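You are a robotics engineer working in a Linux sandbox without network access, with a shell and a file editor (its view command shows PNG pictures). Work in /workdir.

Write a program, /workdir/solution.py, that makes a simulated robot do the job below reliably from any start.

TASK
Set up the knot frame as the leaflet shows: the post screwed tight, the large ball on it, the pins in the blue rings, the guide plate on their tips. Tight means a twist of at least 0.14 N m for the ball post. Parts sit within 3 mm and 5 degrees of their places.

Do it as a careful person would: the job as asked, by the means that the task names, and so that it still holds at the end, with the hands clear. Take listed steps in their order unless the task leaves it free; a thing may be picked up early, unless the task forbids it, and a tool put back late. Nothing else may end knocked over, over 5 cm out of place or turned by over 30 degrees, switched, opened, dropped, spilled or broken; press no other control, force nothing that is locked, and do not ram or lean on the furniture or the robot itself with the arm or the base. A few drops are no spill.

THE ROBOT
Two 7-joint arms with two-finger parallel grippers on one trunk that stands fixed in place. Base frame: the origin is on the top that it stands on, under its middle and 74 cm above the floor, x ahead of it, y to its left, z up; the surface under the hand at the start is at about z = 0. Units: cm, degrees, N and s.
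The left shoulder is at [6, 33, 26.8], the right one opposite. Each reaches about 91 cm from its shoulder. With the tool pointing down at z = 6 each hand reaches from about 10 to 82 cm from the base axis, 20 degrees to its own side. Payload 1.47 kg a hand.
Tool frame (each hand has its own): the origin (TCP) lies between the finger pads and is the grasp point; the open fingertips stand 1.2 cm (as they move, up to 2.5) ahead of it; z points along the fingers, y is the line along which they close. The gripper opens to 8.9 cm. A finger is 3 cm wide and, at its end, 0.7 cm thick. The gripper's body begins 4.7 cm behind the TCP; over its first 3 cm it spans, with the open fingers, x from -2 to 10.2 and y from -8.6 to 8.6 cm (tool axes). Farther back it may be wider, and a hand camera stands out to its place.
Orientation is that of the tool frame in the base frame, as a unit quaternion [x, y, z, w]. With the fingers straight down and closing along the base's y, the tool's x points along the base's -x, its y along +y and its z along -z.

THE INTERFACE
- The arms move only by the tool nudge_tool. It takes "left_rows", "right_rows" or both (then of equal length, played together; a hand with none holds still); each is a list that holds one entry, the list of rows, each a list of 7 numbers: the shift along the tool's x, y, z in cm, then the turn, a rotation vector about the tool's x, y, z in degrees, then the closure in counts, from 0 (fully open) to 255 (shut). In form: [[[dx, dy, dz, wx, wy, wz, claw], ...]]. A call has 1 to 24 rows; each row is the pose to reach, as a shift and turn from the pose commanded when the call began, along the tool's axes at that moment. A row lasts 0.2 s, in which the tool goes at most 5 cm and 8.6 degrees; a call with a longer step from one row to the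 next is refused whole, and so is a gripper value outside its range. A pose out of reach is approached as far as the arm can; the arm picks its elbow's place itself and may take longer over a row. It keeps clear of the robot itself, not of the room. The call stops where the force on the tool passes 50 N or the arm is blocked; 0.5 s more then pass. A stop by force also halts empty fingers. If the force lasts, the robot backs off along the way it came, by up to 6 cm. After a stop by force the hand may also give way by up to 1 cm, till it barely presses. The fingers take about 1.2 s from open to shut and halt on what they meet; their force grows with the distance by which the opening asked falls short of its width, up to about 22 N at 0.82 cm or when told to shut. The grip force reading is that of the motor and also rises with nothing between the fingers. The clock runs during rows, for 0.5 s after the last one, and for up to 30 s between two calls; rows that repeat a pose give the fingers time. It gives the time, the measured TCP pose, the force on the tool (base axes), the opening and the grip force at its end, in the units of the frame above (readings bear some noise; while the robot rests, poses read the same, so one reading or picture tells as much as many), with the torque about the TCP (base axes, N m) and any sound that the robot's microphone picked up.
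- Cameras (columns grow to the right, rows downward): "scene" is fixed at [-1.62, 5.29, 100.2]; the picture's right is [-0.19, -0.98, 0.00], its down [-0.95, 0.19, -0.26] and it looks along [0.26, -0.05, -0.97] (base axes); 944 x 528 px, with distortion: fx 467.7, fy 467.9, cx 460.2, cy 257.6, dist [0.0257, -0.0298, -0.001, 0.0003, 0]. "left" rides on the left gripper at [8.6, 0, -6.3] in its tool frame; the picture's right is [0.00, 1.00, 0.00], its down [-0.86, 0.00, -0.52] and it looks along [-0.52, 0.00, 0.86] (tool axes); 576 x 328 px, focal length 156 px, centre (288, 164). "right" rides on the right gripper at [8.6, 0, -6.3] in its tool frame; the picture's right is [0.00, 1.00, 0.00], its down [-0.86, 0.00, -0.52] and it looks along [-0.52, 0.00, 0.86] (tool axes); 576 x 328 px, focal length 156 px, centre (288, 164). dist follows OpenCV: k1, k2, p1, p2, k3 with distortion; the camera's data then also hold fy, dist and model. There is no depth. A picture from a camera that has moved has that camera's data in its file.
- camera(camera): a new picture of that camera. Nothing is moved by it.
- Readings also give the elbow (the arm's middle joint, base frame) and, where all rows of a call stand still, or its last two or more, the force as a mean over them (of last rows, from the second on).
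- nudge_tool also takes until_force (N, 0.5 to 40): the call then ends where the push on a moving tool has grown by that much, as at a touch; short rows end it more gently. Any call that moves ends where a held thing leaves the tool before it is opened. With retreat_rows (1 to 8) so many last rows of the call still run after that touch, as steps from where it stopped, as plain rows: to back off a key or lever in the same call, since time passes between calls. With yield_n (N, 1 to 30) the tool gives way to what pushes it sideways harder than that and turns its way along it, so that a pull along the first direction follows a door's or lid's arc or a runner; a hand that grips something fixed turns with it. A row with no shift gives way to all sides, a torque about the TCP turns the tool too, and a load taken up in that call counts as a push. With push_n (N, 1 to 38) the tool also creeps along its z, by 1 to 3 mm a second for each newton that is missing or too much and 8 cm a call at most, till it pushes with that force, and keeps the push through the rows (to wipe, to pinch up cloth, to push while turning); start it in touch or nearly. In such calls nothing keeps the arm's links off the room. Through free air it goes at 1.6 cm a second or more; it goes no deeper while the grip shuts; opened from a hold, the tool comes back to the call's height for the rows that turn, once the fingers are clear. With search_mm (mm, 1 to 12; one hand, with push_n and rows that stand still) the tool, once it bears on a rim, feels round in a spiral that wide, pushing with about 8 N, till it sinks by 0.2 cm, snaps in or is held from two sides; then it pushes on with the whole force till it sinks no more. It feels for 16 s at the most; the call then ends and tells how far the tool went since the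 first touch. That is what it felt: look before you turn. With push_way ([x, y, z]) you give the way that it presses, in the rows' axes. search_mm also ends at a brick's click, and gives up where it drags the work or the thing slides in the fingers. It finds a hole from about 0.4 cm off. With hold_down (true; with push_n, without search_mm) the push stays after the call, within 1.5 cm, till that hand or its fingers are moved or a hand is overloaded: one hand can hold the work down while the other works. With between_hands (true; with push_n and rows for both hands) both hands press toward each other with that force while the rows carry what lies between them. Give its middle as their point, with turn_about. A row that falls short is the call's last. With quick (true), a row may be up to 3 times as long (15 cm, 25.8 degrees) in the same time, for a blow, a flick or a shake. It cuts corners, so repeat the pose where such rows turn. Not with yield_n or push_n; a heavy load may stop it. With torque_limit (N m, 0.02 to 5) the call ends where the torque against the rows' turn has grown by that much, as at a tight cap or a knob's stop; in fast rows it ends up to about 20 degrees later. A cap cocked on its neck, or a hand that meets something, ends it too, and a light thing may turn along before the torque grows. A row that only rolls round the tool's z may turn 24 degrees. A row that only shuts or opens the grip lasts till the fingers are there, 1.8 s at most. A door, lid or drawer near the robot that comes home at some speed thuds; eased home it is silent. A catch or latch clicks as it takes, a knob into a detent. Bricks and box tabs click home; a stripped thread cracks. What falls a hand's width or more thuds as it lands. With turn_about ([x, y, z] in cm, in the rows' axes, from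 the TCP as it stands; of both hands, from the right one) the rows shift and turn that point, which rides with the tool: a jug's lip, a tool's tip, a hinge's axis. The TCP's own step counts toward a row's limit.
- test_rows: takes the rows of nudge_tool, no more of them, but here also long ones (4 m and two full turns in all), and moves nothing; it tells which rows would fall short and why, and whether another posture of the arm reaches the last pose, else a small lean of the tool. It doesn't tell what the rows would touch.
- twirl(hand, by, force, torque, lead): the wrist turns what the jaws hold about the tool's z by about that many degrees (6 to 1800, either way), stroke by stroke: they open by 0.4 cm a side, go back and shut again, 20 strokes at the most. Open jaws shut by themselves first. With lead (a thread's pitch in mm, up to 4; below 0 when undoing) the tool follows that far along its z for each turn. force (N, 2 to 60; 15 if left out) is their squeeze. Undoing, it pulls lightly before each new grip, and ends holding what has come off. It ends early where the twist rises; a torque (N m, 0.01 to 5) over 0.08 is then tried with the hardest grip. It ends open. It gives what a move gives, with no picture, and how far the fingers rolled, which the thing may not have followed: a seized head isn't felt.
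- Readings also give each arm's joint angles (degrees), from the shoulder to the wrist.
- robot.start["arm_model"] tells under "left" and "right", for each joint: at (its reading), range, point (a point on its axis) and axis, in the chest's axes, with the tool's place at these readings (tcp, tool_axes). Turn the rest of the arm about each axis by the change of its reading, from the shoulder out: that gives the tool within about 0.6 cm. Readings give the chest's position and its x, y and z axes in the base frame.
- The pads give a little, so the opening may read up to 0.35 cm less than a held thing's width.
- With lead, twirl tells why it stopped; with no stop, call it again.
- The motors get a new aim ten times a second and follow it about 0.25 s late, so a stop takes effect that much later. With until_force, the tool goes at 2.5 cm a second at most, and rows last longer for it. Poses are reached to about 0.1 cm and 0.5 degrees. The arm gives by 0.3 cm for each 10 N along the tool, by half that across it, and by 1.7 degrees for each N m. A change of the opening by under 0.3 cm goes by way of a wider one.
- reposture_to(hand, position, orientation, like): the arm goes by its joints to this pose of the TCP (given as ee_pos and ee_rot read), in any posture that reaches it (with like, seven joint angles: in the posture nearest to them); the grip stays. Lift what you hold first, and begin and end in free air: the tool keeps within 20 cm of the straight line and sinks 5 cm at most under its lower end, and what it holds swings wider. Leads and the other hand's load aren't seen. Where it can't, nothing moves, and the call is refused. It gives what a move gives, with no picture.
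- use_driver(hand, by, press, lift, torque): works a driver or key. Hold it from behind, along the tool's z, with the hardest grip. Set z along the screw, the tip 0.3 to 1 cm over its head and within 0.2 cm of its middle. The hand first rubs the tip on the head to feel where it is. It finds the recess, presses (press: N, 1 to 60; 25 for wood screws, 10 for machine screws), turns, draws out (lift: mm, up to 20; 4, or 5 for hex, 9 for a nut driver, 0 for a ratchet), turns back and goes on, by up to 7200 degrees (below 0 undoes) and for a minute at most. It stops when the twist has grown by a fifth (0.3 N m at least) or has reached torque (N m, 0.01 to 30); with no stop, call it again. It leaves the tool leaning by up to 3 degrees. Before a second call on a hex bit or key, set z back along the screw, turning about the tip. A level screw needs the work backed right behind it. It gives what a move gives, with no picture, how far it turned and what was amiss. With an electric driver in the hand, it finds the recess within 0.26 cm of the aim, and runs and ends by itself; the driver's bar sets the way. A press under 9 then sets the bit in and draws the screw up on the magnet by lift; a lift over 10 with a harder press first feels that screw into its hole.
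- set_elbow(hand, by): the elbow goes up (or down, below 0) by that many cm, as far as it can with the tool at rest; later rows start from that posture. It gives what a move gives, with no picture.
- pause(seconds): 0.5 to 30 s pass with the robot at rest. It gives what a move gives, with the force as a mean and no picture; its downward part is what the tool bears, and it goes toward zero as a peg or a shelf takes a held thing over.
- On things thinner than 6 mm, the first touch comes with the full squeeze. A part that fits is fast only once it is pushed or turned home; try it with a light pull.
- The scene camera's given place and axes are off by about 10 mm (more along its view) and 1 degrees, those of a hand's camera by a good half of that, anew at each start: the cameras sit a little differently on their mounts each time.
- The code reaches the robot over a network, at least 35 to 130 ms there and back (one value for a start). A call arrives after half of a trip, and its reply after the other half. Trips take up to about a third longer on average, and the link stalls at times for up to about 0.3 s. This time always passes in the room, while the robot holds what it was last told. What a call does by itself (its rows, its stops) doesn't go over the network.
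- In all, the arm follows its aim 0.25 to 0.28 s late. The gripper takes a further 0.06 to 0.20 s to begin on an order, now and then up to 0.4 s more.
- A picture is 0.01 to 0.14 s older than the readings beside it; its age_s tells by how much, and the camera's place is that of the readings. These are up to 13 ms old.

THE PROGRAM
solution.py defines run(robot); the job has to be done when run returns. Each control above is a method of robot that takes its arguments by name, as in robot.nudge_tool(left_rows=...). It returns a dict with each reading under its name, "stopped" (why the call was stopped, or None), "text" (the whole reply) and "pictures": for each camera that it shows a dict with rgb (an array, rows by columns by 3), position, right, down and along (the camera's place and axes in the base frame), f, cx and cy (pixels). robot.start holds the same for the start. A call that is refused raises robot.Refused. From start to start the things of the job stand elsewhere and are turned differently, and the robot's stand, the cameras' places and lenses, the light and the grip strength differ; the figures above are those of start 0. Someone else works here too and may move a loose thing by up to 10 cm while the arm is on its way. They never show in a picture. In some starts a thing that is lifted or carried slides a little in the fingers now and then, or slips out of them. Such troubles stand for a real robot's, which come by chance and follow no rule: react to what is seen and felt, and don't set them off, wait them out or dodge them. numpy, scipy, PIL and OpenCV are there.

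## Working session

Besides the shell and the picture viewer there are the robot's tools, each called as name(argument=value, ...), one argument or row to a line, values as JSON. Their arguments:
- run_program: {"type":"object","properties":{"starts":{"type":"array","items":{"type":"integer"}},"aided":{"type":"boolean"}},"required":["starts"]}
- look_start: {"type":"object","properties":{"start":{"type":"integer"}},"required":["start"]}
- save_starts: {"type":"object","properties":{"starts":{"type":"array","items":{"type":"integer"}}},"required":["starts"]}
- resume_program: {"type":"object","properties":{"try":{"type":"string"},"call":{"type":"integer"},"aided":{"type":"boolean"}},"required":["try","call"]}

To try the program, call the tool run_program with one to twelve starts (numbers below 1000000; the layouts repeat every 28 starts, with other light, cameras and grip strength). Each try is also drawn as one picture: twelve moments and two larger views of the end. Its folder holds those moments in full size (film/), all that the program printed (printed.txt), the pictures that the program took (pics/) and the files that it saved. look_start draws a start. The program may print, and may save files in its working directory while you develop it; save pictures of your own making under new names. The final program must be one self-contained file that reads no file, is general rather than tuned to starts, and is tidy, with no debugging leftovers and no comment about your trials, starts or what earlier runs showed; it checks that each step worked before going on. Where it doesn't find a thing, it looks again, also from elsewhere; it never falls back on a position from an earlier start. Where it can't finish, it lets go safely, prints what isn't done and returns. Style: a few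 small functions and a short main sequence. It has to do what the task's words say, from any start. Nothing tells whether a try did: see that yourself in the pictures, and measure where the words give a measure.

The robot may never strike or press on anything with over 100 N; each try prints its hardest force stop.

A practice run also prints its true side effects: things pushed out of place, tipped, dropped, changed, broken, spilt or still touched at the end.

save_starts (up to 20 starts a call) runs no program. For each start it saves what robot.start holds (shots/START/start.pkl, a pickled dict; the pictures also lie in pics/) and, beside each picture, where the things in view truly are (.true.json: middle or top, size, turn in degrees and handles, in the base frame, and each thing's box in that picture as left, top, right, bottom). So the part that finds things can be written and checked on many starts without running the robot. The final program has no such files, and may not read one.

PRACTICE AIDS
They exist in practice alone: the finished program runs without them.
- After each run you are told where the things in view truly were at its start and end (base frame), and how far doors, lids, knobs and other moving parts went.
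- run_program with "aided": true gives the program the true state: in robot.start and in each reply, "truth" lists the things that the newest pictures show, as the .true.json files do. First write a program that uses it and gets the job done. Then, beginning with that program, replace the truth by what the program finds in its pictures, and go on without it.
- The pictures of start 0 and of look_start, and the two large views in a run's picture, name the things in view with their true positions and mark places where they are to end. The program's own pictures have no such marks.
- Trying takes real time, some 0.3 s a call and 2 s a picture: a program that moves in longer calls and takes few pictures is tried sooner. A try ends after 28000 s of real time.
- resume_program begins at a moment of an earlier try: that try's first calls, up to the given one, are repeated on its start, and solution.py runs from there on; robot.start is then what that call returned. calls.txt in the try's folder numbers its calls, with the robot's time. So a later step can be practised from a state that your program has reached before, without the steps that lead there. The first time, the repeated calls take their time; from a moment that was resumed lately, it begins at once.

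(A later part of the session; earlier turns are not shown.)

```bash
cd /workdir && cat src/f_job.py src/z_debug.py scen/drop.py
```

```text
# ---------------------------------------------------------------- handling

def approach(bench, hand, thing, grasp, gap):
    """Comes down in stages and looks at each, since the thing may have been moved meanwhile."""
    relative = inverse(thing.at) @ grasp
    travel(bench, hand, backed(grasp, 10))
    hand.open_to(gap)
    for distance in (10, 4.5, 0):
        goal = backed(thing.at @ relative, distance)
        hand.feel(goal)
        if apart(hand.tool, goal) > 0.4:
            thing.lost = True
            raise Trouble(f'something is in the way to the {thing.kind.name}')
        if not confirm(bench, thing, [hand.look()]):
            raise Trouble(f'the {thing.kind.name} is no longer where it was')
    if apart(hand.tool, thing.at @ relative) > 0.12:
        hand.feel(thing.at @ relative)


def pick(bench, thing, goals):
    """Takes the thing with a grip that suits one of the goals; gives the hand and that goal, if there is such a grip."""
    obstacles = bench.obstacles()
    ways, refused = transfers(bench.hands, thing, goals, bench.obstacles(thing), bench.tried), []
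    for hand, grasp, gap, goal in sorted(ways, key=lambda way: way[0] is not ways[0][0]):
        if any(hand is other and grasp is at for other, at in refused):
            continue
        take_turn(bench, hand)
        down, end = [*route(hand, backed(grasp, 10), obstacles), grasp], goal @ inverse(thing.at) @ grasp
        if not hand.reaches(down):
            refused.append((hand, grasp))
        elif hand.reaches([*down, raised(grasp, 10), raised(end, 10), end]):
            bench.tried.append((hand, grasp))
            approach(bench, hand, thing, grasp, gap)
            hand.grasp(thing)
            return hand, goal


def look_at_grip(bench, hand):
    """Sees how far the held part has slid or swung in the fingers. A pin is left to the touch."""
    thing, views, others = hand.held, [hand.look()], bench.known(hand.held)
    at = max((raised(thing.at, -slide) for slide in span(0, 2, 0.2)), key=lambda at: match(thing.kind, at, views, others))
    slack = np.diag([0.04, 0.04, 0.4, 0, 0, 0])
    slack[3:, 3] = 1.5 * hand.tool[:3, 1]
    score, at = fitted(thing.kind, at, slack, views, others)
    if score > SEEN and thing.kind is not PIN:
        thing.at, hand.grip = at, inverse(hand.tool) @ at


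def ease_in(hand, goal, depth):
    """Feels the held part down to the goal. Where it bears on the rim, it is tried again at the likeliest other spot."""
    target = goal @ inverse(hand.grip)
    offsets = grid(span(-0.7, 0.7, 0.04), span(-0.7, 0.7, 0.04), [0])
    odds, held_in = 1 / (0.012 + length(offsets) ** 2) ** 2, False
    for _ in range(30):
        down = raised(hand.aim, (target - hand.aim)[2, 3] - 0.15)
        touched, miss = hand.feel(down, force=6, step=0.15), (hand.tool - target)[:3, 3]
        if not touched or held_in or not depth or miss[2] < max(depth - 0.8, 0.45):
            return
        odds *= 1 - 0.85 * np.exp(-(length((offsets - miss)[:, :2]) / 0.1) ** 2)
        held_in = hand.feel(raised(hand.aim, 0.5), raised(pose(offsets[odds.argmax()]) @ target, miss[2] + 0.5), force=5, step=0.25)
    raise Trouble(f'the {hand.held.kind.name} does not go in')


def deliver(bench, hand, goal, depth):
    """Carries the held part to the goal and lets it go there."""
    if hand.feel(raised(hand.aim, 2), force=10):
        raise Trouble(f'the {hand.held.kind.name} is caught')
    for _ in range(2):
        look_at_grip(bench, hand)
        travel(bench, hand, raised(goal, depth + 2.5) @ inverse(hand.grip))
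    ease_in(hand, goal, depth)
    let_go(hand)


def let_go(hand):
    hand.open_to(min(OPEN, hand.gap + 1.1))
    hand.play(hand.path([backed(hand.aim, 5)]))


def put(bench, thing, places, rim=0.0, early=0.0):
    """Moves a part to one of these places, unless no grip allows it.

    The part can catch as high as rim over its place, and is let go as high as early over it.
    """
    goals = [goal for at in places for goal in spun(thing.kind, raised(at, early))]
    way = goals and pick(bench, thing, goals)
    if way:
        deliver(bench, *way, rim - early)
        thing.at = raised(way[1], -early * (thing.kind is PIN))
    return bool(way)


def clearings(bench, thing, leans):
    """Poses for a part, at these leans, where the table has the most room."""
    kind, taken = thing.kind, cKDTree(bench.obstacles(thing)[:, :2])
    spots = grid(span(16, 36, 1), span(-22, 22, 1), [0])
    spots = spots[length(abs(spots) - (6, 33, 0)) > 25]
    spot = spots[np.argmax(taken.query(spots[:, :2])[0] - 0.15 * length(spots - bench.base.at[:3, 3]))]
    poses = (on_table(kind, upright(spot, yaw) @ lean) for lean in leans for yaw in range(0, 360, 20))
    return [at for at in poses if taken.query(apply(at, kind.skin[::3])[:, :2])[0].min() > 1]


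def bring(bench, thing, places, rim=0.0, early=0.0):
    """Moves a part to one of these places or, where no grip allows that, to where it is easier to take."""
    stood = (bench.vacant(bench.slots()), 1.8, 0.5) if thing.kind is PIN else (clearings(bench, thing, [pose()]),)
    laid = clearings(bench, thing, [pose(turn=(0, 90, 0))]),
    if not any(put(bench, thing, *target) for target in ((places, rim, early), stood, laid)):
        raise Trouble(f'there is no way to grip the {thing.kind.name}')


def free_hands(bench):
    """Sets down what a hand still holds, and takes the fingers away."""
    for hand in bench.hands:
        if hand.held:
            thing = hand.held
            goals = clearings(bench, thing, [pose(turn=turn_of(thing.at))])
            goal = min(goals, key=lambda at: awkwardness(hand, at @ inverse(hand.grip)))
            deliver(bench, hand, goal, 0)
            thing.lost = True
        elif not hand.parked:
            let_go(hand)


# ---------------------------------------------------------------- the steps

def seat_block(bench):
    for part in bench.known(*bench.fixtures, bench.block):
        if (abs(apply(inverse(bench.base.at), part.skin)[:, :2]) < 4.5).all(1).any():
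            return bring(bench, part, [])
    bring(bench, bench.block, bench.seats(BLOCK), STUD_TOP - BASE_TOP)


def screw_post(bench):
    seat = bench.seats(POST)[0]
    if apart(bench.post.at, seat) > 0.9 or tilt(bench.post.at[:3, 2]) > 20:
        return bring(bench, bench.post, [seat], STUD_TOP - BLOCK_TOP, 0.5)
    place = raised(seat, 2.4)[:3, 3]
    hand = hand_for(bench, place)
    approach(bench, hand, bench.post, tool_at(place, heading(hand.shoulder - place)), 3.6)
    bench.tight = any(hand.twirl() for _ in range(3))
    let_go(hand)


def seat_ball(bench):
    bring(bench, bench.ball, bench.seats(BALL))


def seat_pin(bench):
    pin = min((pin for pin in bench.pins if not bench.seated(pin)), key=lambda pin: apart(pin.at, bench.base.at))
    corners = sorted(bench.vacant(bench.seats(PIN)), key=lambda at: at[0, 3])
    bring(bench, pin, corners[:1] if pin.at[2, 2] > 0.9 else corners, BLOCK_TOP - BASE_TOP, 1.2)


def seat_plate(bench):
    bring(bench, bench.plate, bench.seats(PLATE), 1.5)


def open_steps(bench):
    """The leaflet's steps that are not done yet, in its order."""
    steps = [('the pin block in its nest', seat_block, bench.seated(bench.block)),
             ('the post screwed tight', screw_post, bench.seated(bench.post) and bench.tight),
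             ('the large ball on the post', seat_ball, bench.seated(bench.ball)),
             ('the pins in the blue rings', seat_pin, all(map(bench.seated, bench.pins))),
             ('the guide plate on their tips', seat_plate, bench.seated(bench.plate))]
    return {name: step for name, step, done in steps if not done}


def run(robot):
    bench, troubles = Bench(robot), []

    def attempt(action, *args):
        try:
            action(bench, *args)
            return True
        except (Trouble, robot.Refused) as trouble:
            print('Trouble:', trouble)
            troubles.append(str(trouble))
            return False

    for _ in range(40):
        looked = attempt(take_stock)
        steps = list(open_steps(bench).values())
        if (looked and not steps) or max(map(troubles.count, troubles), default=0) > 4:
            break
        if not (looked and attempt(steps[0])):
            attempt(free_hands)
    for hand in bench.hands:
        attempt(park, hand)
    for name in open_steps(bench):
        print('Not done:', name)


# ---- development only
import pickle, sys, time, traceback
NAMES={BLOCK:'pin block',POST:'ball post',BALL:'large core ball',PLATE:'guide plate',PIN:'frame pin'}
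class D: truth=[]; seen=[]; bench=None; log=None; T0=time.time(); n=0; hook=None; base=None
def say(*a):
    t=max(h.reply['t'] for h in D.bench.hands); print(f'[{t:.0f} v{D.n}]',*a)
def r2(v): return ' '.join(f'{x:.2f}' for x in v)
def true_of(thing):
    if thing.kind in(BASE,RACK):
        if D.base is None: return None
        return dict(centre=D.base+((-12.03,6.95,.6) if thing.kind is BASE else (-8.5,-9.1,1.1)),yaw=0 if thing.kind is BASE else -28,tilt=0)
    c=[t for t in D.seen if t['name']==NAMES.get(thing.kind)]
    return min(c,key=lambda t:length(t['centre']-thing.at[:3,3])) if c and thing.at is not None else None
def err(thing):
    t=true_of(thing)
    if t is None: return ''
    s='err '+r2(thing.at[:3,3]-t['centre'])
    if thing.kind.form=='box' and t['tilt']<5: s+=f" yaw {(heading(thing.at[:3,0])-t['yaw']+45)%90-45:.1f}"
    if thing.kind is not BALL and (t['tilt']>1 or tilt(thing.at[:3,2])>1): s+=f" tilt {tilt(thing.at[:3,2]):.1f}/{t['tilt']}"
    if thing.kind.form=='rod' and t['tilt']>10: s+=f" head {heading(thing.at[:3,2]):.0f}/{t['yaw']}"
    return s
def _wrap():
    G=globals()
    def wrap(owner,name):
        def deco(f):
            old=G[name] if owner is None else getattr(owner,name)
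            new=lambda *a,**k:f(old,*a,**k)
            G.__setitem__(name,new) if owner is None else setattr(owner,name,new)
        return deco
    @wrap(Bench,'__init__')
    def _(old,s,robot): old(s,robot); D.bench=s; D.log=open('log.pkls','wb')
    @wrap(Hand,'look')
    def _(old,s):
        r=s.robot.camera(camera=s.name); pic=r['pictures'][s.name]; v=View(s,pic)
        D.truth=r.get('truth',[]); names={t['name'] for t in D.truth}
        D.seen=[t for t in D.seen if t['name'] not in names or (t['name']=='frame pin' and D.n-t['n']<3)]+[dict(t,n=D.n) for t in D.truth]
        for t in D.truth:
            if t['name']=='small core ball' and D.base is None: D.base=np.array(t['centre'])*(1,1,0)
        p={k:x for k,x in pic.items() if k!='rgb'}; p['png']=cv2.imencode('.png',pic['rgb'])[1]; b=D.bench
        pickle.dump(dict(tag=' '.join(f.name for f in traceback.extract_stack()[-7:-2] if f.name[0] not in '_<'),hand=s.name,pic=p,truth=D.truth,tool=s.tool,gap=s.gap,t=s.reply['t'],holder=s.holder,mount=s.mount,
            belief=[(t.kind.name,t.at,t.lost) for t in(*b.fixtures,*b.parts)],clutter=b.clutter.astype(np.float16) if b.surveyed and D.n<18 else None),D.log); D.log.flush(); D.n+=1
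        return v
    @wrap(Hand,'play')
    def _(old,s,poses,**o):
        try: r=old(s,poses,**o)
        except Trouble: say('    lost at',r2(s.tool[:3,3]),'gap',s.gap,str(s.reply['stopped'])[14:70]); raise
        if r: say('    stop',r2(s.tool[:3,3]),'aim',r2(poses[-1][:3,3]),'F',s.reply[s.name+'_ft_force'],'gap',s.gap,'' if 'as was asked' in s.reply['stopped'] else s.reply['stopped'][:140])
        elif apart(s.tool,poses[-1])>1: say('    SHORT',s.name,r2(s.tool[:3,3]),'aim',r2(poses[-1][:3,3]))
        return r
    @wrap(Hand,'reaches')
    def _(old,s,stops):
        r=old(s,stops)
        if not r: y,l=yaw_and_lean(stops[-1]); say('    unreachable',s.name,len(stops),r2(stops[-1][:3,3]),round(y),l.round())
        return r
    @wrap(Hand,'twirl')
    def _(old,s):
        r=old(s); say('  twirl',r,str(s.reply['stopped'])[:200]); return r
    @wrap(None,'approach')
    def _(old,b,h,t,g,gap):
        y,l=yaw_and_lean(g); say(f"PICK {t.kind.name} at {r2(t.at[:3,3])} {h.name} yaw {y:.0f} lean {l[0]:.0f},{l[1]:.0f} open {gap:.1f} room {clearance(g,gap,b.obstacles(t)):.1f} real {time.time()-D.T0:.0f}")
        old(b,h,t,g,gap)
    @wrap(None,'ease_in')
    def _(old,h,goal,depth):
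        y,l=yaw_and_lean(goal@inverse(h.grip)); say(f"  ease to {r2(goal[:3,3])} yaw {y:.0f} lean {l[0]:.0f},{l[1]:.0f}"); old(h,goal,depth); say('  ends',r2((h.held.at-goal)[:3,3]))
    @wrap(None,'fitted')
    def _(old,*a,**k):
        r=old(*a,**k); D.score=r[0]; return r
    @wrap(None,'confirm')
    def _(old,b,t,views,*a):
        at=t.at; r=old(b,t,views,*a)
        if not(r and D.score>(.4 if t.kind is PIN else .65) and apart(at,t.at)<.15) or len(views)>1 and t.kind in(BLOCK,PLATE): say(f'  confirm{len(views)} {t.kind.name} {D.score:.2f} {"moved %.2f"%apart(at,t.at) if r else "LOST"}',err(t))
        return r
    @wrap(None,'look_at_grip')
    def _(old,b,h):
        at=h.held.at; old(b,h); tr=true_of(h.held)
        if D.score<.5 or apart(at,h.held.at)>.15 or (tr and length(h.held.at[:3,3]-tr['centre'])>.15): say(f'  grip {D.score:.2f} change',r2((h.held.at-at)[:3,3]),err(h.held))
    @wrap(None,'resting')
    def _(old,*a):
        r=old(*a); D.fits.append(round(float(r[0]),2)); return r
    @wrap(None,'locate')
    def _(old,b,t,views,leans):
        D.fits=[]; t0=time.time(); r=old(b,t,views,leans); say(f'  locate {t.kind.name}',r,D.fits,r2(t.at[:3,3]) if r else '',f'tilt {tilt(t.at[:3,2]):.0f}' if r else '',err(t),f'{time.time()-t0:.1f}s'); return r
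    @wrap(None,'right_way_up')
    def _(old,kind,at,views,others):
        r=old(kind,at,views,others)
        if kind in(BLOCK,POST) or (kind is PIN and abs(at[2,2])<.999): say('    signs',*[r2([top_sign(kind,a,v,others) for v in views[:3]])+' |' for a in(r,r@pose(turn=(0,180,0)))])
        return r
    @wrap(None,'survey')
    def _(old,b):
        old(b); say('SURVEY',*[r2(h.mount)+' |' for h in b.hands])
        for t in b.known(b.leaflet): t.kind is PIN or print('      ',t.kind.name,r2(t.at[:3,3]),err(t))
    @wrap(None,'run')
    def _(old,robot):
        np.set_printoptions(suppress=True); out=sys.stdout; sys.stdout=open('dbg.txt','w',buffering=1)
        try: G.get('scenario',old)(robot)
        except Exception: traceback.print_exc(file=sys.stdout); raise
        finally: print('real',round(time.time()-D.T0)); sys.stdout=out
_wrap()
DROPS={BLOCK:1,POST:1,BALL:1,PIN:3,PLATE:1}
_deliver=deliver
def deliver(bench,hand,goal,depth):
    thing=hand.held; rng=np.random.default_rng(int(abs(hand.tool[:3,3]).sum()*1000))
    if DROPS[thing.kind]<=0 or length((goal-bench.base.at)[:2,3])>4 or getattr(thing,'dropped',0)>=(1 if thing.kind is PIN else 9): return _deliver(bench,hand,goal,depth)
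    DROPS[thing.kind]-=1; thing.dropped=getattr(thing,'dropped',0)+1
    hand.feel(raised(hand.aim,2),force=10)
    P=hand.path(route(hand,raised(goal,depth+2.5)@inverse(hand.grip),bench.obstacles(thing)),step=2.5); P+=P[-1:]*7
    k=rng.integers(2,len(P)-4)
    if k>14: hand.play(P[:k-12]); P=P[k-12:]; k=12
    P=P[:k+5]; rows=hand.rows(P)
    for r in rows[hand.name+'_rows'][0][k:]: r[6]=int((OPEN-thing.kind.width-.35)/.0351)
    hand.reply=hand.robot.nudge_tool(**rows); hand.follow(P[-1]); thing.at=hand.tool@hand.grip; hand.held=None; hand.claw=None; thing.lost=True
    say('FORCED DROP',thing.kind.name,r2(thing.at[:3,3])); hand.robot.pause(seconds=2)
    raise Trouble(f'forced drop {rng.random():.3f}')
def scenario(robot):
    bench, troubles = Bench(robot), []
    def attempt(action, *args):
        try:
            action(bench, *args); return True
        except (Trouble, robot.Refused) as trouble:
            say('Trouble:', trouble); troubles.append(str(trouble)); return False
    for _ in range(60):
        looked = attempt(take_stock)
        steps = list(open_steps(bench).values())
        if (looked and not steps) or max(map(troubles.count, troubles), default=0) > 1: break
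        if not (looked and attempt(steps[0])): attempt(free_hands)
    print('NOT DONE',list(open_steps(bench)))
```

View /workdir/start0/pics/000_scene.png

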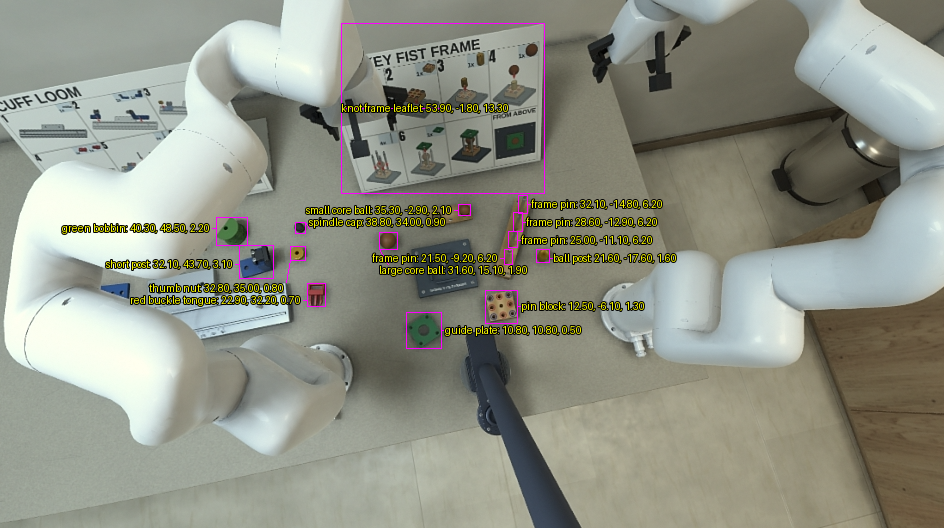

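run_program(
  starts=[1,4,6,11],
  aided=true,
)

```text
start 1: the program ran to its end; ended at 325 s after 176 calls; force stops 0; side effects: none; picture: runs/017_start1/film.png
truly, at the start (base frame, cm): pin block middle [20.1, 18.4, 1.3], turned -73.0 degrees; large core ball middle [33.0, 5.5, 1.9], turned -119.0 degrees; frame pin middle [21.5, -14.2, 6.2], turned 90.0 degrees; frame pin middle [25.0, -16.1, 6.2], turned 90.0 degrees; frame pin middle [28.6, -17.9, 6.2], turned 90.0 degrees; frame pin middle [32.1, -19.8, 6.2], turned 90.0 degrees; guide plate middle [31.2, 14.0, 0.5], turned -3.0 degrees; ball post middle [24.7, -27.3, 1.6], turned -91.0 degrees; knot frame leaflet middle [52.7, -6.9, 13.3], turned -87.0 degrees; small core ball middle [35.3, -7.9, 2.1], turned 90.0 degrees; spindle cap middle [38.8, 29.0, 0.9], turned -90.0 degrees; thumb nut middle [32.8, 30.0, 0.8], turned -90.0 degrees; red buckle tongue middle [22.9, 27.2, 0.7], turned -10.0 degrees; short post middle [32.1, 38.6, 3.1], turned 96.0 degrees; green bobbin middle [40.3, 43.5, 2.2], turned 90.0 degrees
truly, at the end (base frame, cm): pin block middle [23.3, -1.0, 2.5], turned -180.0 degrees; large core ball middle [33.0, 5.5, 1.9], turned -119.0 degrees; frame pin middle [21.2, -13.9, 6.2], turned 107.0 degrees; frame pin middle [25.6, -15.9, 6.1], turned 94.0 degrees; frame pin middle [28.6, -17.9, 6.2], turned 90.0 degrees; frame pin middle [32.1, -19.8, 6.2], turned 90.0 degrees; guide plate middle [31.2, 14.0, 0.5], turned -3.0 degrees; ball post middle [27.9, -8.8, 1.6], turned -159.0 degrees; small core ball middle [35.3, -7.9, 2.1], turned 90.0 degrees; red buckle tongue middle [22.9, 27.2, 0.7], turned -10.0 degrees; knot frame leaflet middle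 [52.7, -6.9, 13.3], turned -87.0 degrees; thumb nut middle [32.8, 30.0, 0.8], turned -90.0 degrees; short post middle [32.1, 38.6, 3.1], turned 96.0 degrees

start 4: the program ran to its end; ended at 712 s after 363 calls; force stops 0; side effects: none; picture: runs/017_start4/film.png
truly, at the start (base frame, cm): pin block middle [34.1, 15.9, 1.3], turned 123.0 degrees; large core ball middle [37.5, -13.7, 1.9], turned 95.0 degrees; frame pin middle [21.5, -14.2, 6.2], turned 90.0 degrees; frame pin middle [25.0, -16.1, 6.2], turned 90.0 degrees; frame pin middle [28.6, -17.9, 6.2], turned 90.0 degrees; frame pin middle [32.1, -19.8, 6.2], turned 90.0 degrees; guide plate middle [11.0, -10.8, 0.5], turned -39.0 degrees; ball post middle [24.7, 16.2, 1.6], turned 42.0 degrees; knot frame leaflet middle [53.1, -8.7, 13.3], turned -93.0 degrees; spindle cap middle [38.8, 29.0, 0.9], turned -90.0 degrees; small core ball middle [35.3, -7.9, 2.1], turned 90.0 degrees; thumb nut middle [32.8, 30.0, 0.8], turned -90.0 degrees; red buckle tongue middle [22.9, 27.2, 0.7], turned -10.0 degrees; short post middle [32.1, 38.7, 3.1], turned 96.0 degrees; green bobbin middle [40.3, 43.5, 2.2], turned 90.0 degrees
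truly, at the end (base frame, cm): pin block middle [23.3, -1.0, 2.5], turned -90.0 degrees; large core ball middle [23.3, -1.0, 8.6], turned 105.0 degrees; frame pin middle [21.6, 9.1, 1.0], turned 148.0 degrees; frame pin middle [25.0, -16.1, 6.2], turned 90.0 degrees; frame pin middle [28.6, -17.9, 6.2], turned 90.0 degrees; frame pin middle [32.1, -19.8, 6.2], turned 90.0 degrees; guide plate middle [11.0, -10.8, 0.5], turned -39.0 degrees; ball post middle [23.3, -1.0, 5.3], turned 164.0 degrees; small core ball middle [35.3, -7.9, 2.1], turned 90.0 degrees; red buckle tongue middle [22.9, 27.2, 0.7], turned -10.0 degrees; knot frame leaflet middle [53.1, -8.7, 13.3], turned -93.0 degrees; thumb nut middle [32.8, 30.0, 0.8], turned -90.0 degrees; spindle cap middle [38.8, 29.0, 0.9], turned -90.0 degrees; short post middle [32.1, 38.7, 3.1], turned 96.0 degrees

start 6: the program ran to its end; ended at 959 s after 513 calls; force stops 0; side effects: none; picture: runs/017_start6/film.png
truly, at the start (base frame, cm): pin block middle [15.9, 4.9, 1.3], turned 123.0 degrees; large core ball middle [27.0, 10.8, 1.9], turned 112.0 degrees; frame pin middle [21.5, -24.2, 6.2], turned 90.0 degrees; frame pin middle [25.0, -26.1, 6.2], turned 90.0 degrees; frame pin middle [28.6, -27.9, 6.2], turned 90.0 degrees; frame pin middle [32.1, -29.8, 6.2], turned 90.0 degrees; guide plate middle [36.1, 2.3, 0.5], turned 93.0 degrees; ball post middle [12.6, -6.3, 1.6], turned 15.0 degrees; knot frame leaflet middle [53.7, -6.0, 13.3], turned -95.0 degrees; spindle cap middle [38.8, 19.0, 0.9], turned -90.0 degrees; small core ball middle [35.3, -17.9, 2.1], turned 90.0 degrees; thumb nut middle [32.8, 20.0, 0.8], turned -90.0 degrees; short post middle [32.1, 28.7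, 3.1], turned 96.0 degrees; green bobbin middle [40.3, 33.5, 2.2], turned 90.0 degrees
truly, at the end (base frame, cm): pin block middle [23.3, -11.0, 2.5], turned 0.0 degrees; large core ball middle [23.3, -11.0, 8.6], turned -135.0 degrees; frame pin middle [25.3, -9.0, 7.0], turned 116.0 degrees; frame pin middle [21.3, -9.0, 7.0], turned 124.0 degrees; frame pin middle [25.5, -18.1, 2.4], turned 126.0 degrees; frame pin middle [32.1, -29.8, 6.2], turned 90.0 degrees; guide plate middle [36.1, 2.3, 0.5], turned 93.0 degrees; ball post middle [23.3, -11.0, 5.3], turned 0.0 degrees; small core ball middle [35.3, -17.9, 2.1], turned 90.0 degrees; knot frame leaflet middle [53.7, -6.0, 13.3], turned -95.0 degrees; red buckle tongue middle [22.9, 17.2, 0.7], turned -10.0 degrees; thumb nut middle [32.8, 20.0, 0.8], turned -90.0 degrees; spindle cap middle [38.8, 19.0, 0.9], turned -90.0 degrees; short post middle [32.1, 28.7, 3.1], turned 96.0 degrees

start 11: the program ran to its end; ended at 830 s after 417 calls; force stops 0; side effects: none; picture: runs/017_start11/film.png
truly, at the start (base frame, cm): pin block middle [15.1, 6.9, 1.3], turned 50.0 degrees; large core ball middle [41.7, -1.1, 1.9], turned 175.0 degrees; frame pin middle [26.5, -19.2, 6.2], turned 90.0 degrees; frame pin middle [30.0, -21.0, 6.2], turned 90.0 degrees; frame pin middle [33.6, -22.9, 6.2], turned 90.0 degrees; frame pin middle [37.1, -24.8, 6.2], turned 90.0 degrees; guide plate middle [34.3, 4.6, 0.5], turned 60.0 degrees; ball post middle [15.9, -2.0, 1.6], turned -140.0 degrees; small core ball middle [40.3, -12.9, 2.1], turned 90.0 degrees; knot frame leaflet middle [58.9, -4.3, 13.3], turned -80.0 degrees; red buckle tongue middle [27.9, 22.2, 0.7], turned -10.0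 degrees; thumb nut middle [37.8, 25.0, 0.8], turned -90.0 degrees; spindle cap middle [43.8, 24.0, 0.9], turned -90.0 degrees
truly, at the end (base frame, cm): pin block middle [28.3, -6.0, 2.5], turned 180.0 degrees; large core ball middle [28.3, -6.0, 8.6], turned 82.0 degrees; frame pin middle [29.8, -14.0, 2.1], turned 149.0 degrees; frame pin middle [30.0, -21.0, 6.2], turned 90.0 degrees; frame pin middle [33.6, -22.9, 6.2], turned 90.0 degrees; frame pin middle [37.1, -24.8, 6.2], turned 90.0 degrees; guide plate middle [34.3, 4.6, 0.5], turned 60.0 degrees; ball post middle [28.3, -6.0, 5.3], turned -112.0 degrees; small core ball middle [40.3, -12.9, 2.1], turned 90.0 degrees; red buckle tongue middle [27.9, 22.2, 0.7], turned -10.0 degrees; knot frame leaflet middle [58.9, -4.3, 13.3], turned -80.0 degrees; thumb nut middle [37.8, 25.0, 0.8], turned -90.0 degrees; spindle cap middle [43.8, 24.0, 0.9], turned -90.0 degrees; short post middle [37.1, 33.7, 3.1], turned 96.0 degrees
```

```bash
cd /workdir && cut -c1-220 runs/017_start1/dbg.txt
```

```text
[75 v12]     signs 0.11 -0.02 0.01 | 0.00 0.00 0.00 |
[75 v12]   locate pin block True [0.73, 0.3, 0.31, 0.73, 0.14, 0.73] 20.09 18.57 1.25 tilt 0 err -0.01 0.17 -0.05 yaw -0.5 4.7s
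[75 v12]     signs nan nan nan | nan nan nan |
[75 v12]   locate ball post True [0.81, 0.81, 0.81] 24.64 -27.44 1.60 tilt 0 err -0.06 -0.14 0.00 1.4s
[75 v12]   locate large ball True [0.77, 0.77] 33.07 5.55 1.90 tilt 0 err 0.07 0.05 0.00 1.1s
[75 v12]   locate guide plate True [0.89, 0.89, 0.89] 31.28 14.12 0.50 tilt 0 err 0.08 0.12 0.00 yaw 0.2 1.0s
[75 v12] SURVEY 0.33 0.38 1.47 -0.37 0.36 -0.04 | 0.25 0.09 -1.04 -0.31 -0.04 -0.20 |
       base 23.31 -0.97 0.60 err 0.04 -0.02 0.00 yaw -0.1
       pin rack 26.78 -17.04 1.10 err -0.02 -0.04 0.00 yaw 0.1
       pin block 20.14 18.48 1.25 err 0.04 0.08 -0.05 yaw -0.6
       ball post 24.64 -27.39 1.60 err -0.06 -0.09 0.00
       large ball 33.01 5.49 1.90 err 0.01 -0.01 0.00
       guide plate 31.25 14.03 0.50 err 0.05 0.03 0.00 yaw 0.3
[75 v12]     unreachable right 5 23.31 -0.97 4.02 -90 [0. 0.]
[75 v12] PICK pin block at 20.14 18.48 1.25 right yaw -74 lean 0,0 open 8.2 room 3.0 real 56
[105 v15] FORCED DROP pin block 23.16 1.62 8.75
[105 v15] Trouble: forced drop 0.001
[124 v18]     signs -0.02 0.16 0.09 | 0.00 0.00 0.00 |
[124 v18]   locate pin block True [0.59, 0.6, 0.76, 0.36, 0.25, 0.35] 22.41 7.80 2.01 tilt 17 err 0.01 -0.00 0.01 tilt 16.8/11 0.8s
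[137 v21]     signs 0.48 0.78 0.46 | 0.00 0.00 0.00 |
[137 v21]   locate pin block True [0.9, 0.85, 0.63, 0.48, 0.48, 0.18] 22.46 7.81 1.99 tilt 12 err 0.06 0.01 -0.01 tilt 12.0/11 0.7s
[137 v21] PICK pin block at 22.46 7.81 1.99 right yaw -141 lean -9,0 open 8.2 room 1.4 real 86
[159 v26]   grip 0.75 change 0.05 -0.01 0.03 err 0.09 -0.02 0.13 yaw 0.2
[161 v26]   ease to 23.31 -0.97 2.45 yaw 180 lean 0,7
[165 v26]     stop 23.05 -0.81 7.57 aim 23.12 -0.88 3.53 F [-0.1, 0.0, 0.8] gap 5.61 
[175 v26]     stop 23.20 -0.96 4.17 aim 23.13 -0.92 3.53 F [-0.9, 0.5, -0.1] gap 5.61 
[175 v26]   ends 0.09 -0.05 0.49
[195 v29]   confirm3 pin block 0.91 moved 0.06 err 0.03 -0.03 -0.03 yaw -0.1
[211 v29] PICK ball post at 24.64 -27.39 1.60 left yaw 105 lean 0,0 open 4.8 room 3.0 real 132
[235 v32] FORCED DROP ball post 23.54 -5.68 16.16
[235 v32] Trouble: forced drop 0.105
[259 v35]   confirm3 pin block 0.92 moved 0.10 err 0.01 -0.03 0.07 yaw 0.1 tilt 1.1/0
[271 v38]     signs nan nan nan | -0.56 -0.93 -0.33 |
[271 v38]   locate ball post True [0.71, 0.71, 0.71] 27.90 -8.71 1.60 tilt 180 err -0.00 0.09 0.00 tilt 180.0/180 head -22/-159.0 0.5s
[283 v41]     signs nan nan nan | -0.76 -1.21 -1.09 |
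[283 v41]   locate ball post True [0.67, 0.67, 0.44] 27.89 -8.74 1.60 tilt 180 err -0.01 0.06 0.00 tilt 180.0/180 head -147/-159.0 0.4s
[283 v41] Trouble: there is no way to grip the ball post
[305 v44]   confirm3 pin block 0.94 moved 0.03 err 0.02 -0.04 0.10 yaw 0.1 tilt 1.2/0
[305 v44] Trouble: there is no way to grip the ball post
[325 v47]   confirm3 pin block 0.94 moved 0.01 err 0.01 -0.04 0.09 yaw -0.0 tilt 1.1/0
NOT DONE ['the post screwed tight', 'the large ball on the post', 'the pins in the blue rings', 'the guide plate on their tips']
real 201
```

```bash
cd /workdir && cut -c1-200 runs/017_start4/dbg.txt
```

```text
[75 v12]     signs 0.03 0.23 0.11 | 0.00 0.00 0.00 |
[75 v12]   locate pin block True [0.78, 0.73, 0.78, 0.34, 0.34, 0.2] 34.22 16.04 1.25 tilt 0 err 0.12 0.14 -0.05 yaw -0.8 2.1s
[75 v12]     signs 0.20 0.28 0.52 | nan nan nan |
[75 v12]   locate ball post True [0.82, 0.82, 0.82] 24.68 16.44 1.60 tilt 0 err -0.02 0.24 0.00 2.2s
[75 v12]   locate large ball True [0.76, 0.76] 37.65 -13.81 1.90 tilt 0 err 0.15 -0.11 0.00 1.8s
[75 v12]   locate guide plate True [0.82, 0.82, 0.82] 10.83 -10.93 0.50 tilt 0 err -0.17 -0.13 0.00 yaw 0.2 2.4s
[75 v12] SURVEY -0.13 0.07 0.04 -0.94 -0.30 0.37 | -0.01 1.08 -1.21 -0.31 0.32 -0.40 |
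       base 23.30 -0.98 0.60 err 0.03 -0.03 0.00 yaw -0.0
       pin rack 26.80 -17.04 1.10 err 0.00 -0.04 -0.00 yaw 0.1
       pin block 34.18 15.96 1.25 err 0.08 0.06 -0.05 yaw -0.8
       ball post 24.70 16.29 1.60 err -0.00 0.09 0.00
       large ball 37.51 -13.76 1.90 err 0.01 -0.06 0.00
       guide plate 10.93 -10.81 0.50 err -0.07 -0.01 0.00 yaw 0.3
[75 v12] PICK pin block at 34.18 15.96 1.25 right yaw -148 lean 0,0 open 8.2 room 3.0 real 55
[108 v15] FORCED DROP pin block 23.21 -0.86 8.69
[108 v15] Trouble: forced drop 0.421
[126 v18]     signs -0.01 0.00 -0.01 | -0.46 -0.00 -0.43 |
[126 v18]   locate pin block True [0.84, 0.83, 0.84, 0.37, 0.33, 0.41] 23.43 0.84 4.55 tilt 110 err 0.03 -0.06 0.05 tilt 110.0/70 0.8s
[139 v21]     signs -0.00 0.00 -0.01 | -0.43 0.36 -0.01 |
[139 v21]   locate pin block True [0.89, 0.89, 0.91, 0.28, 0.34, 0.34] 23.44 0.83 4.55 tilt 109 err 0.04 -0.07 0.05 tilt 109.2/70 0.8s
[139 v21] PICK pin block at 23.44 0.83 4.55 right yaw -102 lean 5,15 open 8.2 room 2.1 real 87
[166 v26]   ease to 35.00 13.00 2.80 yaw -80 lean -0,-4
[171 v26]     stop 35.03 13.07 4.11 aim 34.99 13.03 3.86 F [0.1, -0.2, 0.5] gap 5.61 
[171 v26]   ends 0.04 0.06 0.10
[187 v26] PICK pin block at 35.00 13.00 2.80 left yaw 100 lean -0,-30 open 8.2 room 1.7 real 114
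[212 v31]   ease to 23.30 -0.98 2.45 yaw 90 lean -0,60
[216 v31]     stop 23.37 0.92 7.27 aim 23.31 0.93 3.36 F [-0.6, 0.0, -0.9] gap 5.58 
[225 v31]     stop 23.33 0.94 4.22 aim 23.30 0.94 3.36 F [0.1, 0.3, 1.2] gap 5.58 
[225 v31]   ends 0.03 0.02 0.71
[228 v31]     unreachable left 3 21.32 -1.23 8.20 7 [ 0. -0.]
[228 v31]     unreachable left 2 21.32 -1.23 12.20 7 [ 0. -0.]
[228 v31]     unreachable left 2 25.11 -0.06 12.20 13 [-0.  0.]
[228 v31]     unreachable left 2 28.92 1.12 16.20 18 [0. 0.]
[228 v31]     unreachable left 2 34.66 2.93 20.20 26 [0. 0.]
[228 v31]     unreachable left 3 24.21 -2.77 8.20 117 [-0.  0.]
[228 v31]     unreachable left 2 24.21 -2.77 12.20 117 [-0.  0.]
[228 v31]     unreachable left 2 28.15 -1.29 12.20 123 [0. 0.]
[228 v31]     unreachable left 2 32.06 0.19 16.20 128 [ 0. -0.]
[228 v31]     unreachable left 2 37.90 2.43 20.20 136 [ 0. -0.]
[228 v31]     unreachable left 3 24.67 0.48 8.20 -133 [0. 0.]
[228 v31]     unreachable left 2 24.67 0.48 12.20 -133 [0. 0.]
[228 v31]     unreachable left 2 28.27 1.98 12.20 -127 [-0.  0.]
[228 v31]     unreachable left 2 31.86 3.46 16.20 -122 [-0. -0.]
[228 v31]     unreachable left 2 37.26 5.64 20.20 -114 [0. 0.]
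[228 v31] Trouble: there is no room to look
[232 v31]     SHORT left 23.48 7.88 8.31 aim 23.33 9.59 9.25
[251 v34]   confirm3 pin block 0.97 moved 0.06 err 0.00 -0.02 0.00 tilt 0.6/180
[251 v34] PICK ball post at 24.70 16.29 1.60 left yaw 150 lean 0,0 open 4.8 room 3.0 real 165
[273 v37] FORCED DROP ball post 23.46 -1.01 9.01
[273 v37] Trouble: forced drop 0.412
[297 v40]   confirm3 pin block 0.97 moved 0.01 err 0.01 -0.01 0.00 tilt 0.4/180
[308 v43]     signs 0.06 0.01 0.21 | nan nan nan |
[308 v43]   locate ball post True [0.84, 0.84, 0.83] 27.33 15.34 1.10 tilt 90 err 0.03 0.04 0.00 tilt 90.0/89 head -95/176.0 0.4s
[323 v46]     signs nan 0.24 0.22 | -0.25 nan nan |
[323 v46]   locate ball post True [0.92, 0.92, 0.92, 0.58, 0.72] 27.30 15.29 1.10 tilt 90 err 0.00 -0.01 0.00 tilt 90.0/89 head -95/176.0 0.5s
[323 v46] PICK ball post at 27.30 15.29 1.10 left yaw 85 lean 0,-15 open 4.8 room 2.0 real 205
[346 v51]   grip 0.84 change -0.01 -0.02 -0.07 err -0.07 -0.02 -0.14
[348 v51]   ease to 23.30 -0.98 5.80 yaw 60 lean 0,75
[355 v51]   ends -0.01 -0.04 -0.12
[378 v54]   confirm3 pin block 0.97 moved 0.02 err 0.01 -0.00 -0.02 tilt 0.8/180
[378 v54] PICK ball post at 23.30 -0.98 5.80 left yaw 117 lean 0,0 open 3.6 room 1.5 real 236
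[456 v57]   twirl False None
[502 v57]   twirl True the twist at the wrist rose to the torque asked for
[522 v60]   confirm3 ball post 0.92 moved 0.47 err -0.01 -0.00 0.03
[522 v60] PICK large ball at 37.51 -13.76 1.90 left yaw 90 lean 0,0 open 5.1 room 1.6 real 330
[546 v63] FORCED DROP large ball 23.23 -0.97 10.93
[546 v63] Trouble: forced drop 0.661
[581 v69]   locate large ball False [0.22, 0.23]   err -0.07 0.03 2.33 0.4s
[591 v72]   locate large ball True [0.23, 0.23, 0.87, 0.23] 23.27 -0.99 8.56 tilt 1 err -0.03 0.01 -0.04 0.4s
[603 v75]   locate large ball True [0.22, 0.2, 0.22, 0.9] 23.29 -0.98 8.59 tilt 3 err -0.01 0.02 -0.01 0.4s
[603 v75] PICK pin at 21.50 -14.23 6.15 left yaw 150 lean 0,0 open 3.4 room 2.5 real 381
[613 v76]   confirm1 pin 0.38 moved 0.00 err 0.00 -0.03 -0.05
[627 v78] FORCED DROP pin 21.40 1.10 14.39
[627 v78] Trouble: forced drop 0.240
[662 v84]     signs nan nan nan | 0.04 -0.02 -0.03 |
[662 v84]   locate pin True [0.91, 0.92, 0.84, 0.84, 0.77, 0.65] 22.12 8.62 0.40 tilt 90 err 0.52 -0.48 -0.60 tilt 90.0/97 head -52/148.0 2.2s
[677 v87]     signs 0.11 -0.04 0.03 | -0.02 0.03 0.02 |
[677 v87]   locate pin True [0.94, 0.94, 0.85, 0.91, 0.67, 0.8] 21.83 8.89 1.03 tilt 99 err 0.23 -0.21 0.03 tilt 98.7/97 head 129/148.0 1.4s
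[677 v87] Trouble: there is no way to grip the pin
[695 v90] Trouble: there is no way to grip the pin
NOT DONE ['the pins in the blue rings', 'the guide plate on their tips']
real 451
```

```bash
cd /workdir && cat off.py logs.py sheet.py ed.py
```

```text
import numpy as np,cv2,time,types,sys
from logs import load,bgr
from sheet import sheet
np.set_printoptions(suppress=True,precision=2,linewidth=200)
exec(''.join(open(f'src/{f}.py').read() for f in('a_shapes','c1_see','c2_hand','d_plan','e_bench','f_job')))
KINDS={k.name:k for k in(BASE,RACK,LEAFLET,BLOCK,POST,BALL,PLATE,PIN)}
NAMES={BLOCK:'pin block',POST:'ball post',BALL:'large core ball',PLATE:'guide plate',PIN:'frame pin'}
def view(L,i):
    e=L[i]; m=[x['mount'] for x in L if x['hand']==e['hand']][-1]
    class H: tool,gap,holder,mount=e['tool'],e['gap'],e['holder'],m
    v=View(H,e['pic']); v.e=e; return v
def belief(e): return [Thing(KINDS[n],a,l) for n,a,l in e['belief']]
def known(e): return [t for t in belief(e) if not t.lost]
def draw(v,things,s=3,box=None,others=(),inner=True):
    im=cv2.resize(v.rgb[...,::-1].astype(np.uint8),None,fx=s,fy=s,interpolation=cv2.INTER_CUBIC)
    for t in things:
        p,px,ac,_=v.outline(t.kind,t.at,[o for o in list(things)+list(others) if o is not t],inner)
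        for q in px: cv2.circle(im,tuple(np.round(((q+.5)*s-.5)*16).astype(int)),12,(0,255,0),-1,cv2.LINE_AA,4)
    if box:
        c=(v.pixels(things[0].at[:3,3])*s).astype(int); c=np.clip(c,box//2,np.array(im.shape[1::-1])-box//2); im=im[c[1]-box//2:c[1]+box//2,c[0]-box//2:c[0]+box//2]
    cv2.putText(im,str(v.e['i']),(3,14),0,.5,(0,255,255),1)
    return im
import pickle,glob,cv2,numpy as np,os
def load(n):
    "n: run number or 'NNN_startS'"
    d=glob.glob(f'/workdir/runs/{int(n):03d}_*' if str(n).isdigit() else f'/workdir/runs/{n}')[0]
    if os.path.exists(d+'/log.pkl'): L=pickle.load(open(d+'/log.pkl','rb'))
    else:
        L=[]; f=open(d+'/log.pkls','rb')
        while True:
            try: L.append(pickle.load(f))
            except Exception: break
    for i,e in enumerate(L):
        e['i']=i
        if 'png' in e['pic']: e['pic']['rgb']=cv2.imdecode(e['pic']['png'],1)
    return L
def bgr(e,label=None):
    im=e['pic']['rgb'][...,::-1].copy()
    cv2.putText(im,label or f"{e['i']} {e['hand']} {e['tag'][-40:]}",(3,14),0,.5,(0,255,255),1); return im
import sys,cv2,numpy as np
def sheet(files,out,cols=3,s=1.0):
    ims=[]
    for f in files:
        im=cv2.imread(f) if isinstance(f,str) else f
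        im=cv2.resize(im,None,fx=s,fy=s,interpolation=cv2.INTER_CUBIC if s>1 else cv2.INTER_AREA)
        if isinstance(f,str): cv2.putText(im,f.split('/')[-1][:-4],(3,14),0,0.5,(0,255,255),1)
        ims.append(im)
    H=max(i.shape[0] for i in ims);W=max(i.shape[1] for i in ims)
    ims=[cv2.copyMakeBorder(i,0,H-i.shape[0],0,W-i.shape[1],0) for i in ims]
    while len(ims)%cols: ims.append(np.zeros_like(ims[0]))
    cv2.imwrite(out,np.vstack([np.hstack(ims[i:i+cols]) for i in range(0,len(ims),cols)]))
if __name__=='__main__': sheet(sys.argv[4:],sys.argv[1],int(sys.argv[2]),float(sys.argv[3]))
def sub(f,*pairs):
    p=f'/workdir/src/{f}.py'; s=open(p).read()
    for a,b in zip(pairs[::2],pairs[1::2]):
        assert s.count(a)==1,(s.count(a),a[:80]); s=s.replace(a,b)
    open(p,'w').write(s)
def func(f,name,new,indent=''):
    "replace a whole def"
    import re
    p=f'/workdir/src/{f}.py'; s=open(p).read()
    m=re.search(rf'^{indent}def {name}\(.*?(?=^\n*(?:{indent}\S|\S)(?<!\n\n\n\n)|\Z)'.replace('.*?','[^\n]*\n(?:(?:'+indent+'    [^\n]*)?\n)*?'),s,re.M); assert m,name
    s=s[:m.start()]+new.strip('\n')+('\n' if new.strip() else '')+s[m.end():]
    open(p,'w').write(re.sub(r'\n{4,}','\n\n\n',s))
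```

```bash
cd /workdir && grep -v "unreachable" runs/017_start6/dbg.txt | cut -c1-190 | sed -n '14,200p'
```

```text
[84 v12] PICK pin block at 15.93 4.95 1.25 right yaw -147 lean 0,0 open 8.2 room 2.8 real 59
[115 v15] FORCED DROP pin block 23.24 -10.96 8.79
[115 v15] Trouble: forced drop 0.903
[134 v18]     signs 0.00 0.00 0.00 | -0.12 0.04 -0.05 |
[134 v18]   locate pin block True [0.78, 0.75, 0.74, 0.43, 0.44, 0.42] 23.24 -11.07 3.09 tilt 165 err -0.06 -0.07 -0.01 yaw -1.3 tilt 165.2/0 0.7s
[146 v21]     signs 0.00 0.00 0.00 | 0.08 -0.05 -0.10 |
[146 v21]   locate pin block True [0.75, 0.88, 0.88, 0.44, 0.31, 0.19] 23.37 -11.04 3.00 tilt 172 err 0.07 -0.04 -0.10 yaw -0.7 tilt 172.3/0 0.8s
[146 v21] PICK pin block at 23.37 -11.04 3.00 right yaw -96 lean 8,-30 open 8.2 room 1.2 real 90
[157 v22]   confirm1 pin block 0.80 moved 0.22 err -0.15 -0.01 -0.10 yaw -3.5 tilt 172.3/0
[164 v24]   confirm1 pin block 0.59 moved 0.02 err -0.03 0.01 -0.10 yaw -4.5 tilt 172.3/0
[168 v25] Trouble: there is no free way for the hand
[175 v27]   grip 0.43 change 0.01 -0.05 -0.01 err 0.09 0.03 0.04 yaw -1.0 tilt 172.8/2
[178 v27]   ease to 16.00 6.00 1.61 yaw -176 lean 8,-30
[183 v27]   ends -0.03 -0.07 -0.19
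[199 v30]     signs 0.12 0.27 0.27 | 0.00 0.00 0.00 |
[199 v30]   locate pin block True [0.78, 0.78, 0.78, 0.45, 0.32, 0.36] 15.93 5.94 1.25 tilt 0 err 0.03 -0.06 -0.05 yaw 0.3 0.7s
[213 v33]     signs 0.53 0.55 0.68 | 0.00 0.00 0.00 |
[213 v33]   locate pin block True [0.85, 0.85, 0.85, 0.28, 0.32, 0.18] 15.93 5.94 1.25 tilt 0 err 0.03 -0.06 -0.05 yaw 0.1 0.8s
[213 v33] PICK pin block at 15.93 5.94 1.25 right yaw -177 lean 0,-0 open 8.2 room 3.0 real 131
[237 v38]   ease to 23.32 -10.98 2.45 yaw 180 lean -0,-0
[241 v38]     stop 23.32 -10.85 7.78 aim 23.24 -10.98 3.73 F [0.0, 0.2, 1.5] gap 5.59 
[245 v38]     stop 23.16 -11.02 7.77 aim 23.20 -11.00 3.73 F [-0.2, -0.2, 1.0] gap 5.59 
[255 v38]     stop 23.29 -11.02 4.01 aim 23.28 -11.01 3.73 F [0.1, -0.2, 0.6] gap 5.59 
[255 v38]   ends 0.04 -0.06 0.13
[275 v41]   confirm3 pin block 0.91 moved 0.07 err -0.01 -0.02 -0.01 yaw 0.1
[275 v41] PICK ball post at 12.55 -6.29 1.60 right yaw -75 lean 0,0 open 4.8 room 0.9 real 173
[295 v44] FORCED DROP ball post 21.58 -10.25 9.17
[295 v44] Trouble: forced drop 0.690
[318 v47]   confirm3 pin block 0.92 moved 0.02 err -0.00 -0.04 -0.01 yaw 0.2
[329 v50]     signs 0.36 nan nan | nan 0.27 nan |
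[329 v50]   locate ball post True [0.75, 0.73, 0.75, 0.53, 0.63, 0.89] 13.02 -9.31 1.10 tilt 90 err 0.02 -0.01 0.00 tilt 90.0/89 head -100/-9.0 0.6s
[341 v53]     signs 0.38 nan 0.30 | nan 0.02 nan |
[341 v53]   locate ball post True [0.87, 0.87, 0.87] 12.99 -9.31 1.10 tilt 90 err -0.01 -0.01 0.00 tilt 90.0/89 head -100/-9.0 0.4s
[353 v53] PICK ball post at 12.99 -9.31 1.10 left yaw 80 lean -0,-15 open 3.5 room 1.7 real 216
[378 v58]   ease to 23.32 -10.98 5.80 yaw 75 lean -0,74
[384 v58]   ends -0.02 -0.03 -0.11
[408 v61]   confirm3 pin block 0.90 moved 0.06 err -0.01 0.01 0.03 yaw 0.2 tilt 1.6/0
[408 v61] PICK ball post at 23.30 -10.99 5.78 left yaw 111 lean -0,0 open 3.6 room 1.4 real 246
[486 v64]   twirl False None
[520 v64]   twirl True the twist at the wrist rose to the torque asked for
[540 v67]   confirm3 ball post 0.97 moved 0.47 err 0.01 0.02 0.01
[540 v67] PICK large ball at 27.01 10.89 1.90 left yaw 135 lean 0,0 open 6.4 room 3.0 real 331
[561 v70] FORCED DROP large ball 24.12 -6.36 10.63
[561 v70] Trouble: forced drop 0.021
[595 v76]   locate large ball True [0.8, 0.8] 23.73 -2.69 1.90 tilt 0 err 0.03 -0.09 0.00 0.3s
[608 v79]   locate large ball True [0.86, 0.86] 23.72 -2.69 1.90 tilt 0 err 0.02 -0.09 0.00 0.3s
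[608 v79] PICK large ball at 23.72 -2.69 1.90 left yaw 105 lean 0,0 open 6.4 room 0.2 real 374
[631 v84]   ease to 23.32 -10.98 8.60 yaw 105 lean -0,0
[635 v84]     stop 23.40 -11.23 10.39 aim 23.37 -11.18 10.20 F [0.6, 0.0, -0.1] gap 3.75 
[635 v84]   ends 0.03 -0.04 0.04
[657 v87] PICK pin at 21.49 -24.23 6.15 left yaw 150 lean 0,0 open 3.4 room 2.5 real 406
[682 v90] FORCED DROP pin 21.16 -8.93 12.10
[682 v90] Trouble: forced drop 0.123
[717 v96]     signs 0.08 0.10 0.09 | -0.04 -0.02 -0.05 |
[717 v96]   locate pin True [0.92, 0.85, 0.92, 0.77, 0.67, 0.92] 9.73 -8.99 0.40 tilt 90 err -0.17 0.11 0.00 tilt 90.0/90 head -175/95.0 2.0s
[731 v99]     signs 0.02 0.08 0.03 | 0.03 -0.04 -0.05 |
[731 v99]   locate pin True [0.94, 0.84, 0.93, 0.79, 0.84, 0.24] 10.06 -9.19 0.40 tilt 90 err 0.16 -0.09 0.00 tilt 90.0/90 head -175/95.0 1.6s
[731 v99] PICK pin at 10.06 -9.19 0.40 left yaw 5 lean -0,-15 open 3.4 room 0.7 real 456
[741 v100]   confirm1 pin 0.92 moved 0.28 err -0.04 0.10 0.00 tilt 90.0/90 head -176/95.0
[764 v104]   ease to 25.28 -8.99 8.15 yaw 60 lean 0,75
[771 v104]   ends 0.05 -0.04 -0.11
[793 v107] PICK pin at 25.02 -26.10 6.15 left yaw 150 lean 0,0 open 3.4 room 2.5 real 494
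[816 v110] FORCED DROP pin 21.47 -8.93 11.90
[816 v110] Trouble: forced drop 0.471
[846 v116]   locate pin True [0.77, 0.85, 0.62, 0.61, 0.62, 0.42] 21.28 -9.00 6.95 tilt 0 err -0.02 -0.00 -0.05 1.3s
[859 v119]   locate pin True [0.84, 0.71, 0.86, 0.75, 0.59, 0.76] 21.28 -9.00 6.95 tilt 0 err -0.02 -0.00 -0.05 1.5s
[859 v119] PICK pin at 28.55 -27.98 6.15 left yaw 150 lean 0,0 open 3.4 room 2.5 real 535
[883 v122] FORCED DROP pin 22.85 -16.18 19.86
[883 v122] Trouble: forced drop 0.612
[916 v128]     signs nan 0.07 0.21 | nan nan nan |
[916 v128]   locate pin True [0.72, 0.84, 0.55, 0.04, 0.77, 0.49] 18.78 -10.71 1.15 tilt 89 err -2.52 -1.71 -5.85 tilt 88.6/0 1.3s
[929 v131]     signs nan nan 0.34 | nan nan nan |
[929 v131]   locate pin True [0.45, 0.38, 0.6, 0.74, 0.55, 0.66] 20.07 -8.69 4.32 tilt 28 err -1.23 0.31 -2.68 tilt 28.3/0 1.4s
[929 v131] Trouble: there is no way to grip the pin
[945 v134] Trouble: there is no way to grip the pin
NOT DONE ['the pins in the blue rings', 'the guide plate on their tips']
real 589
```

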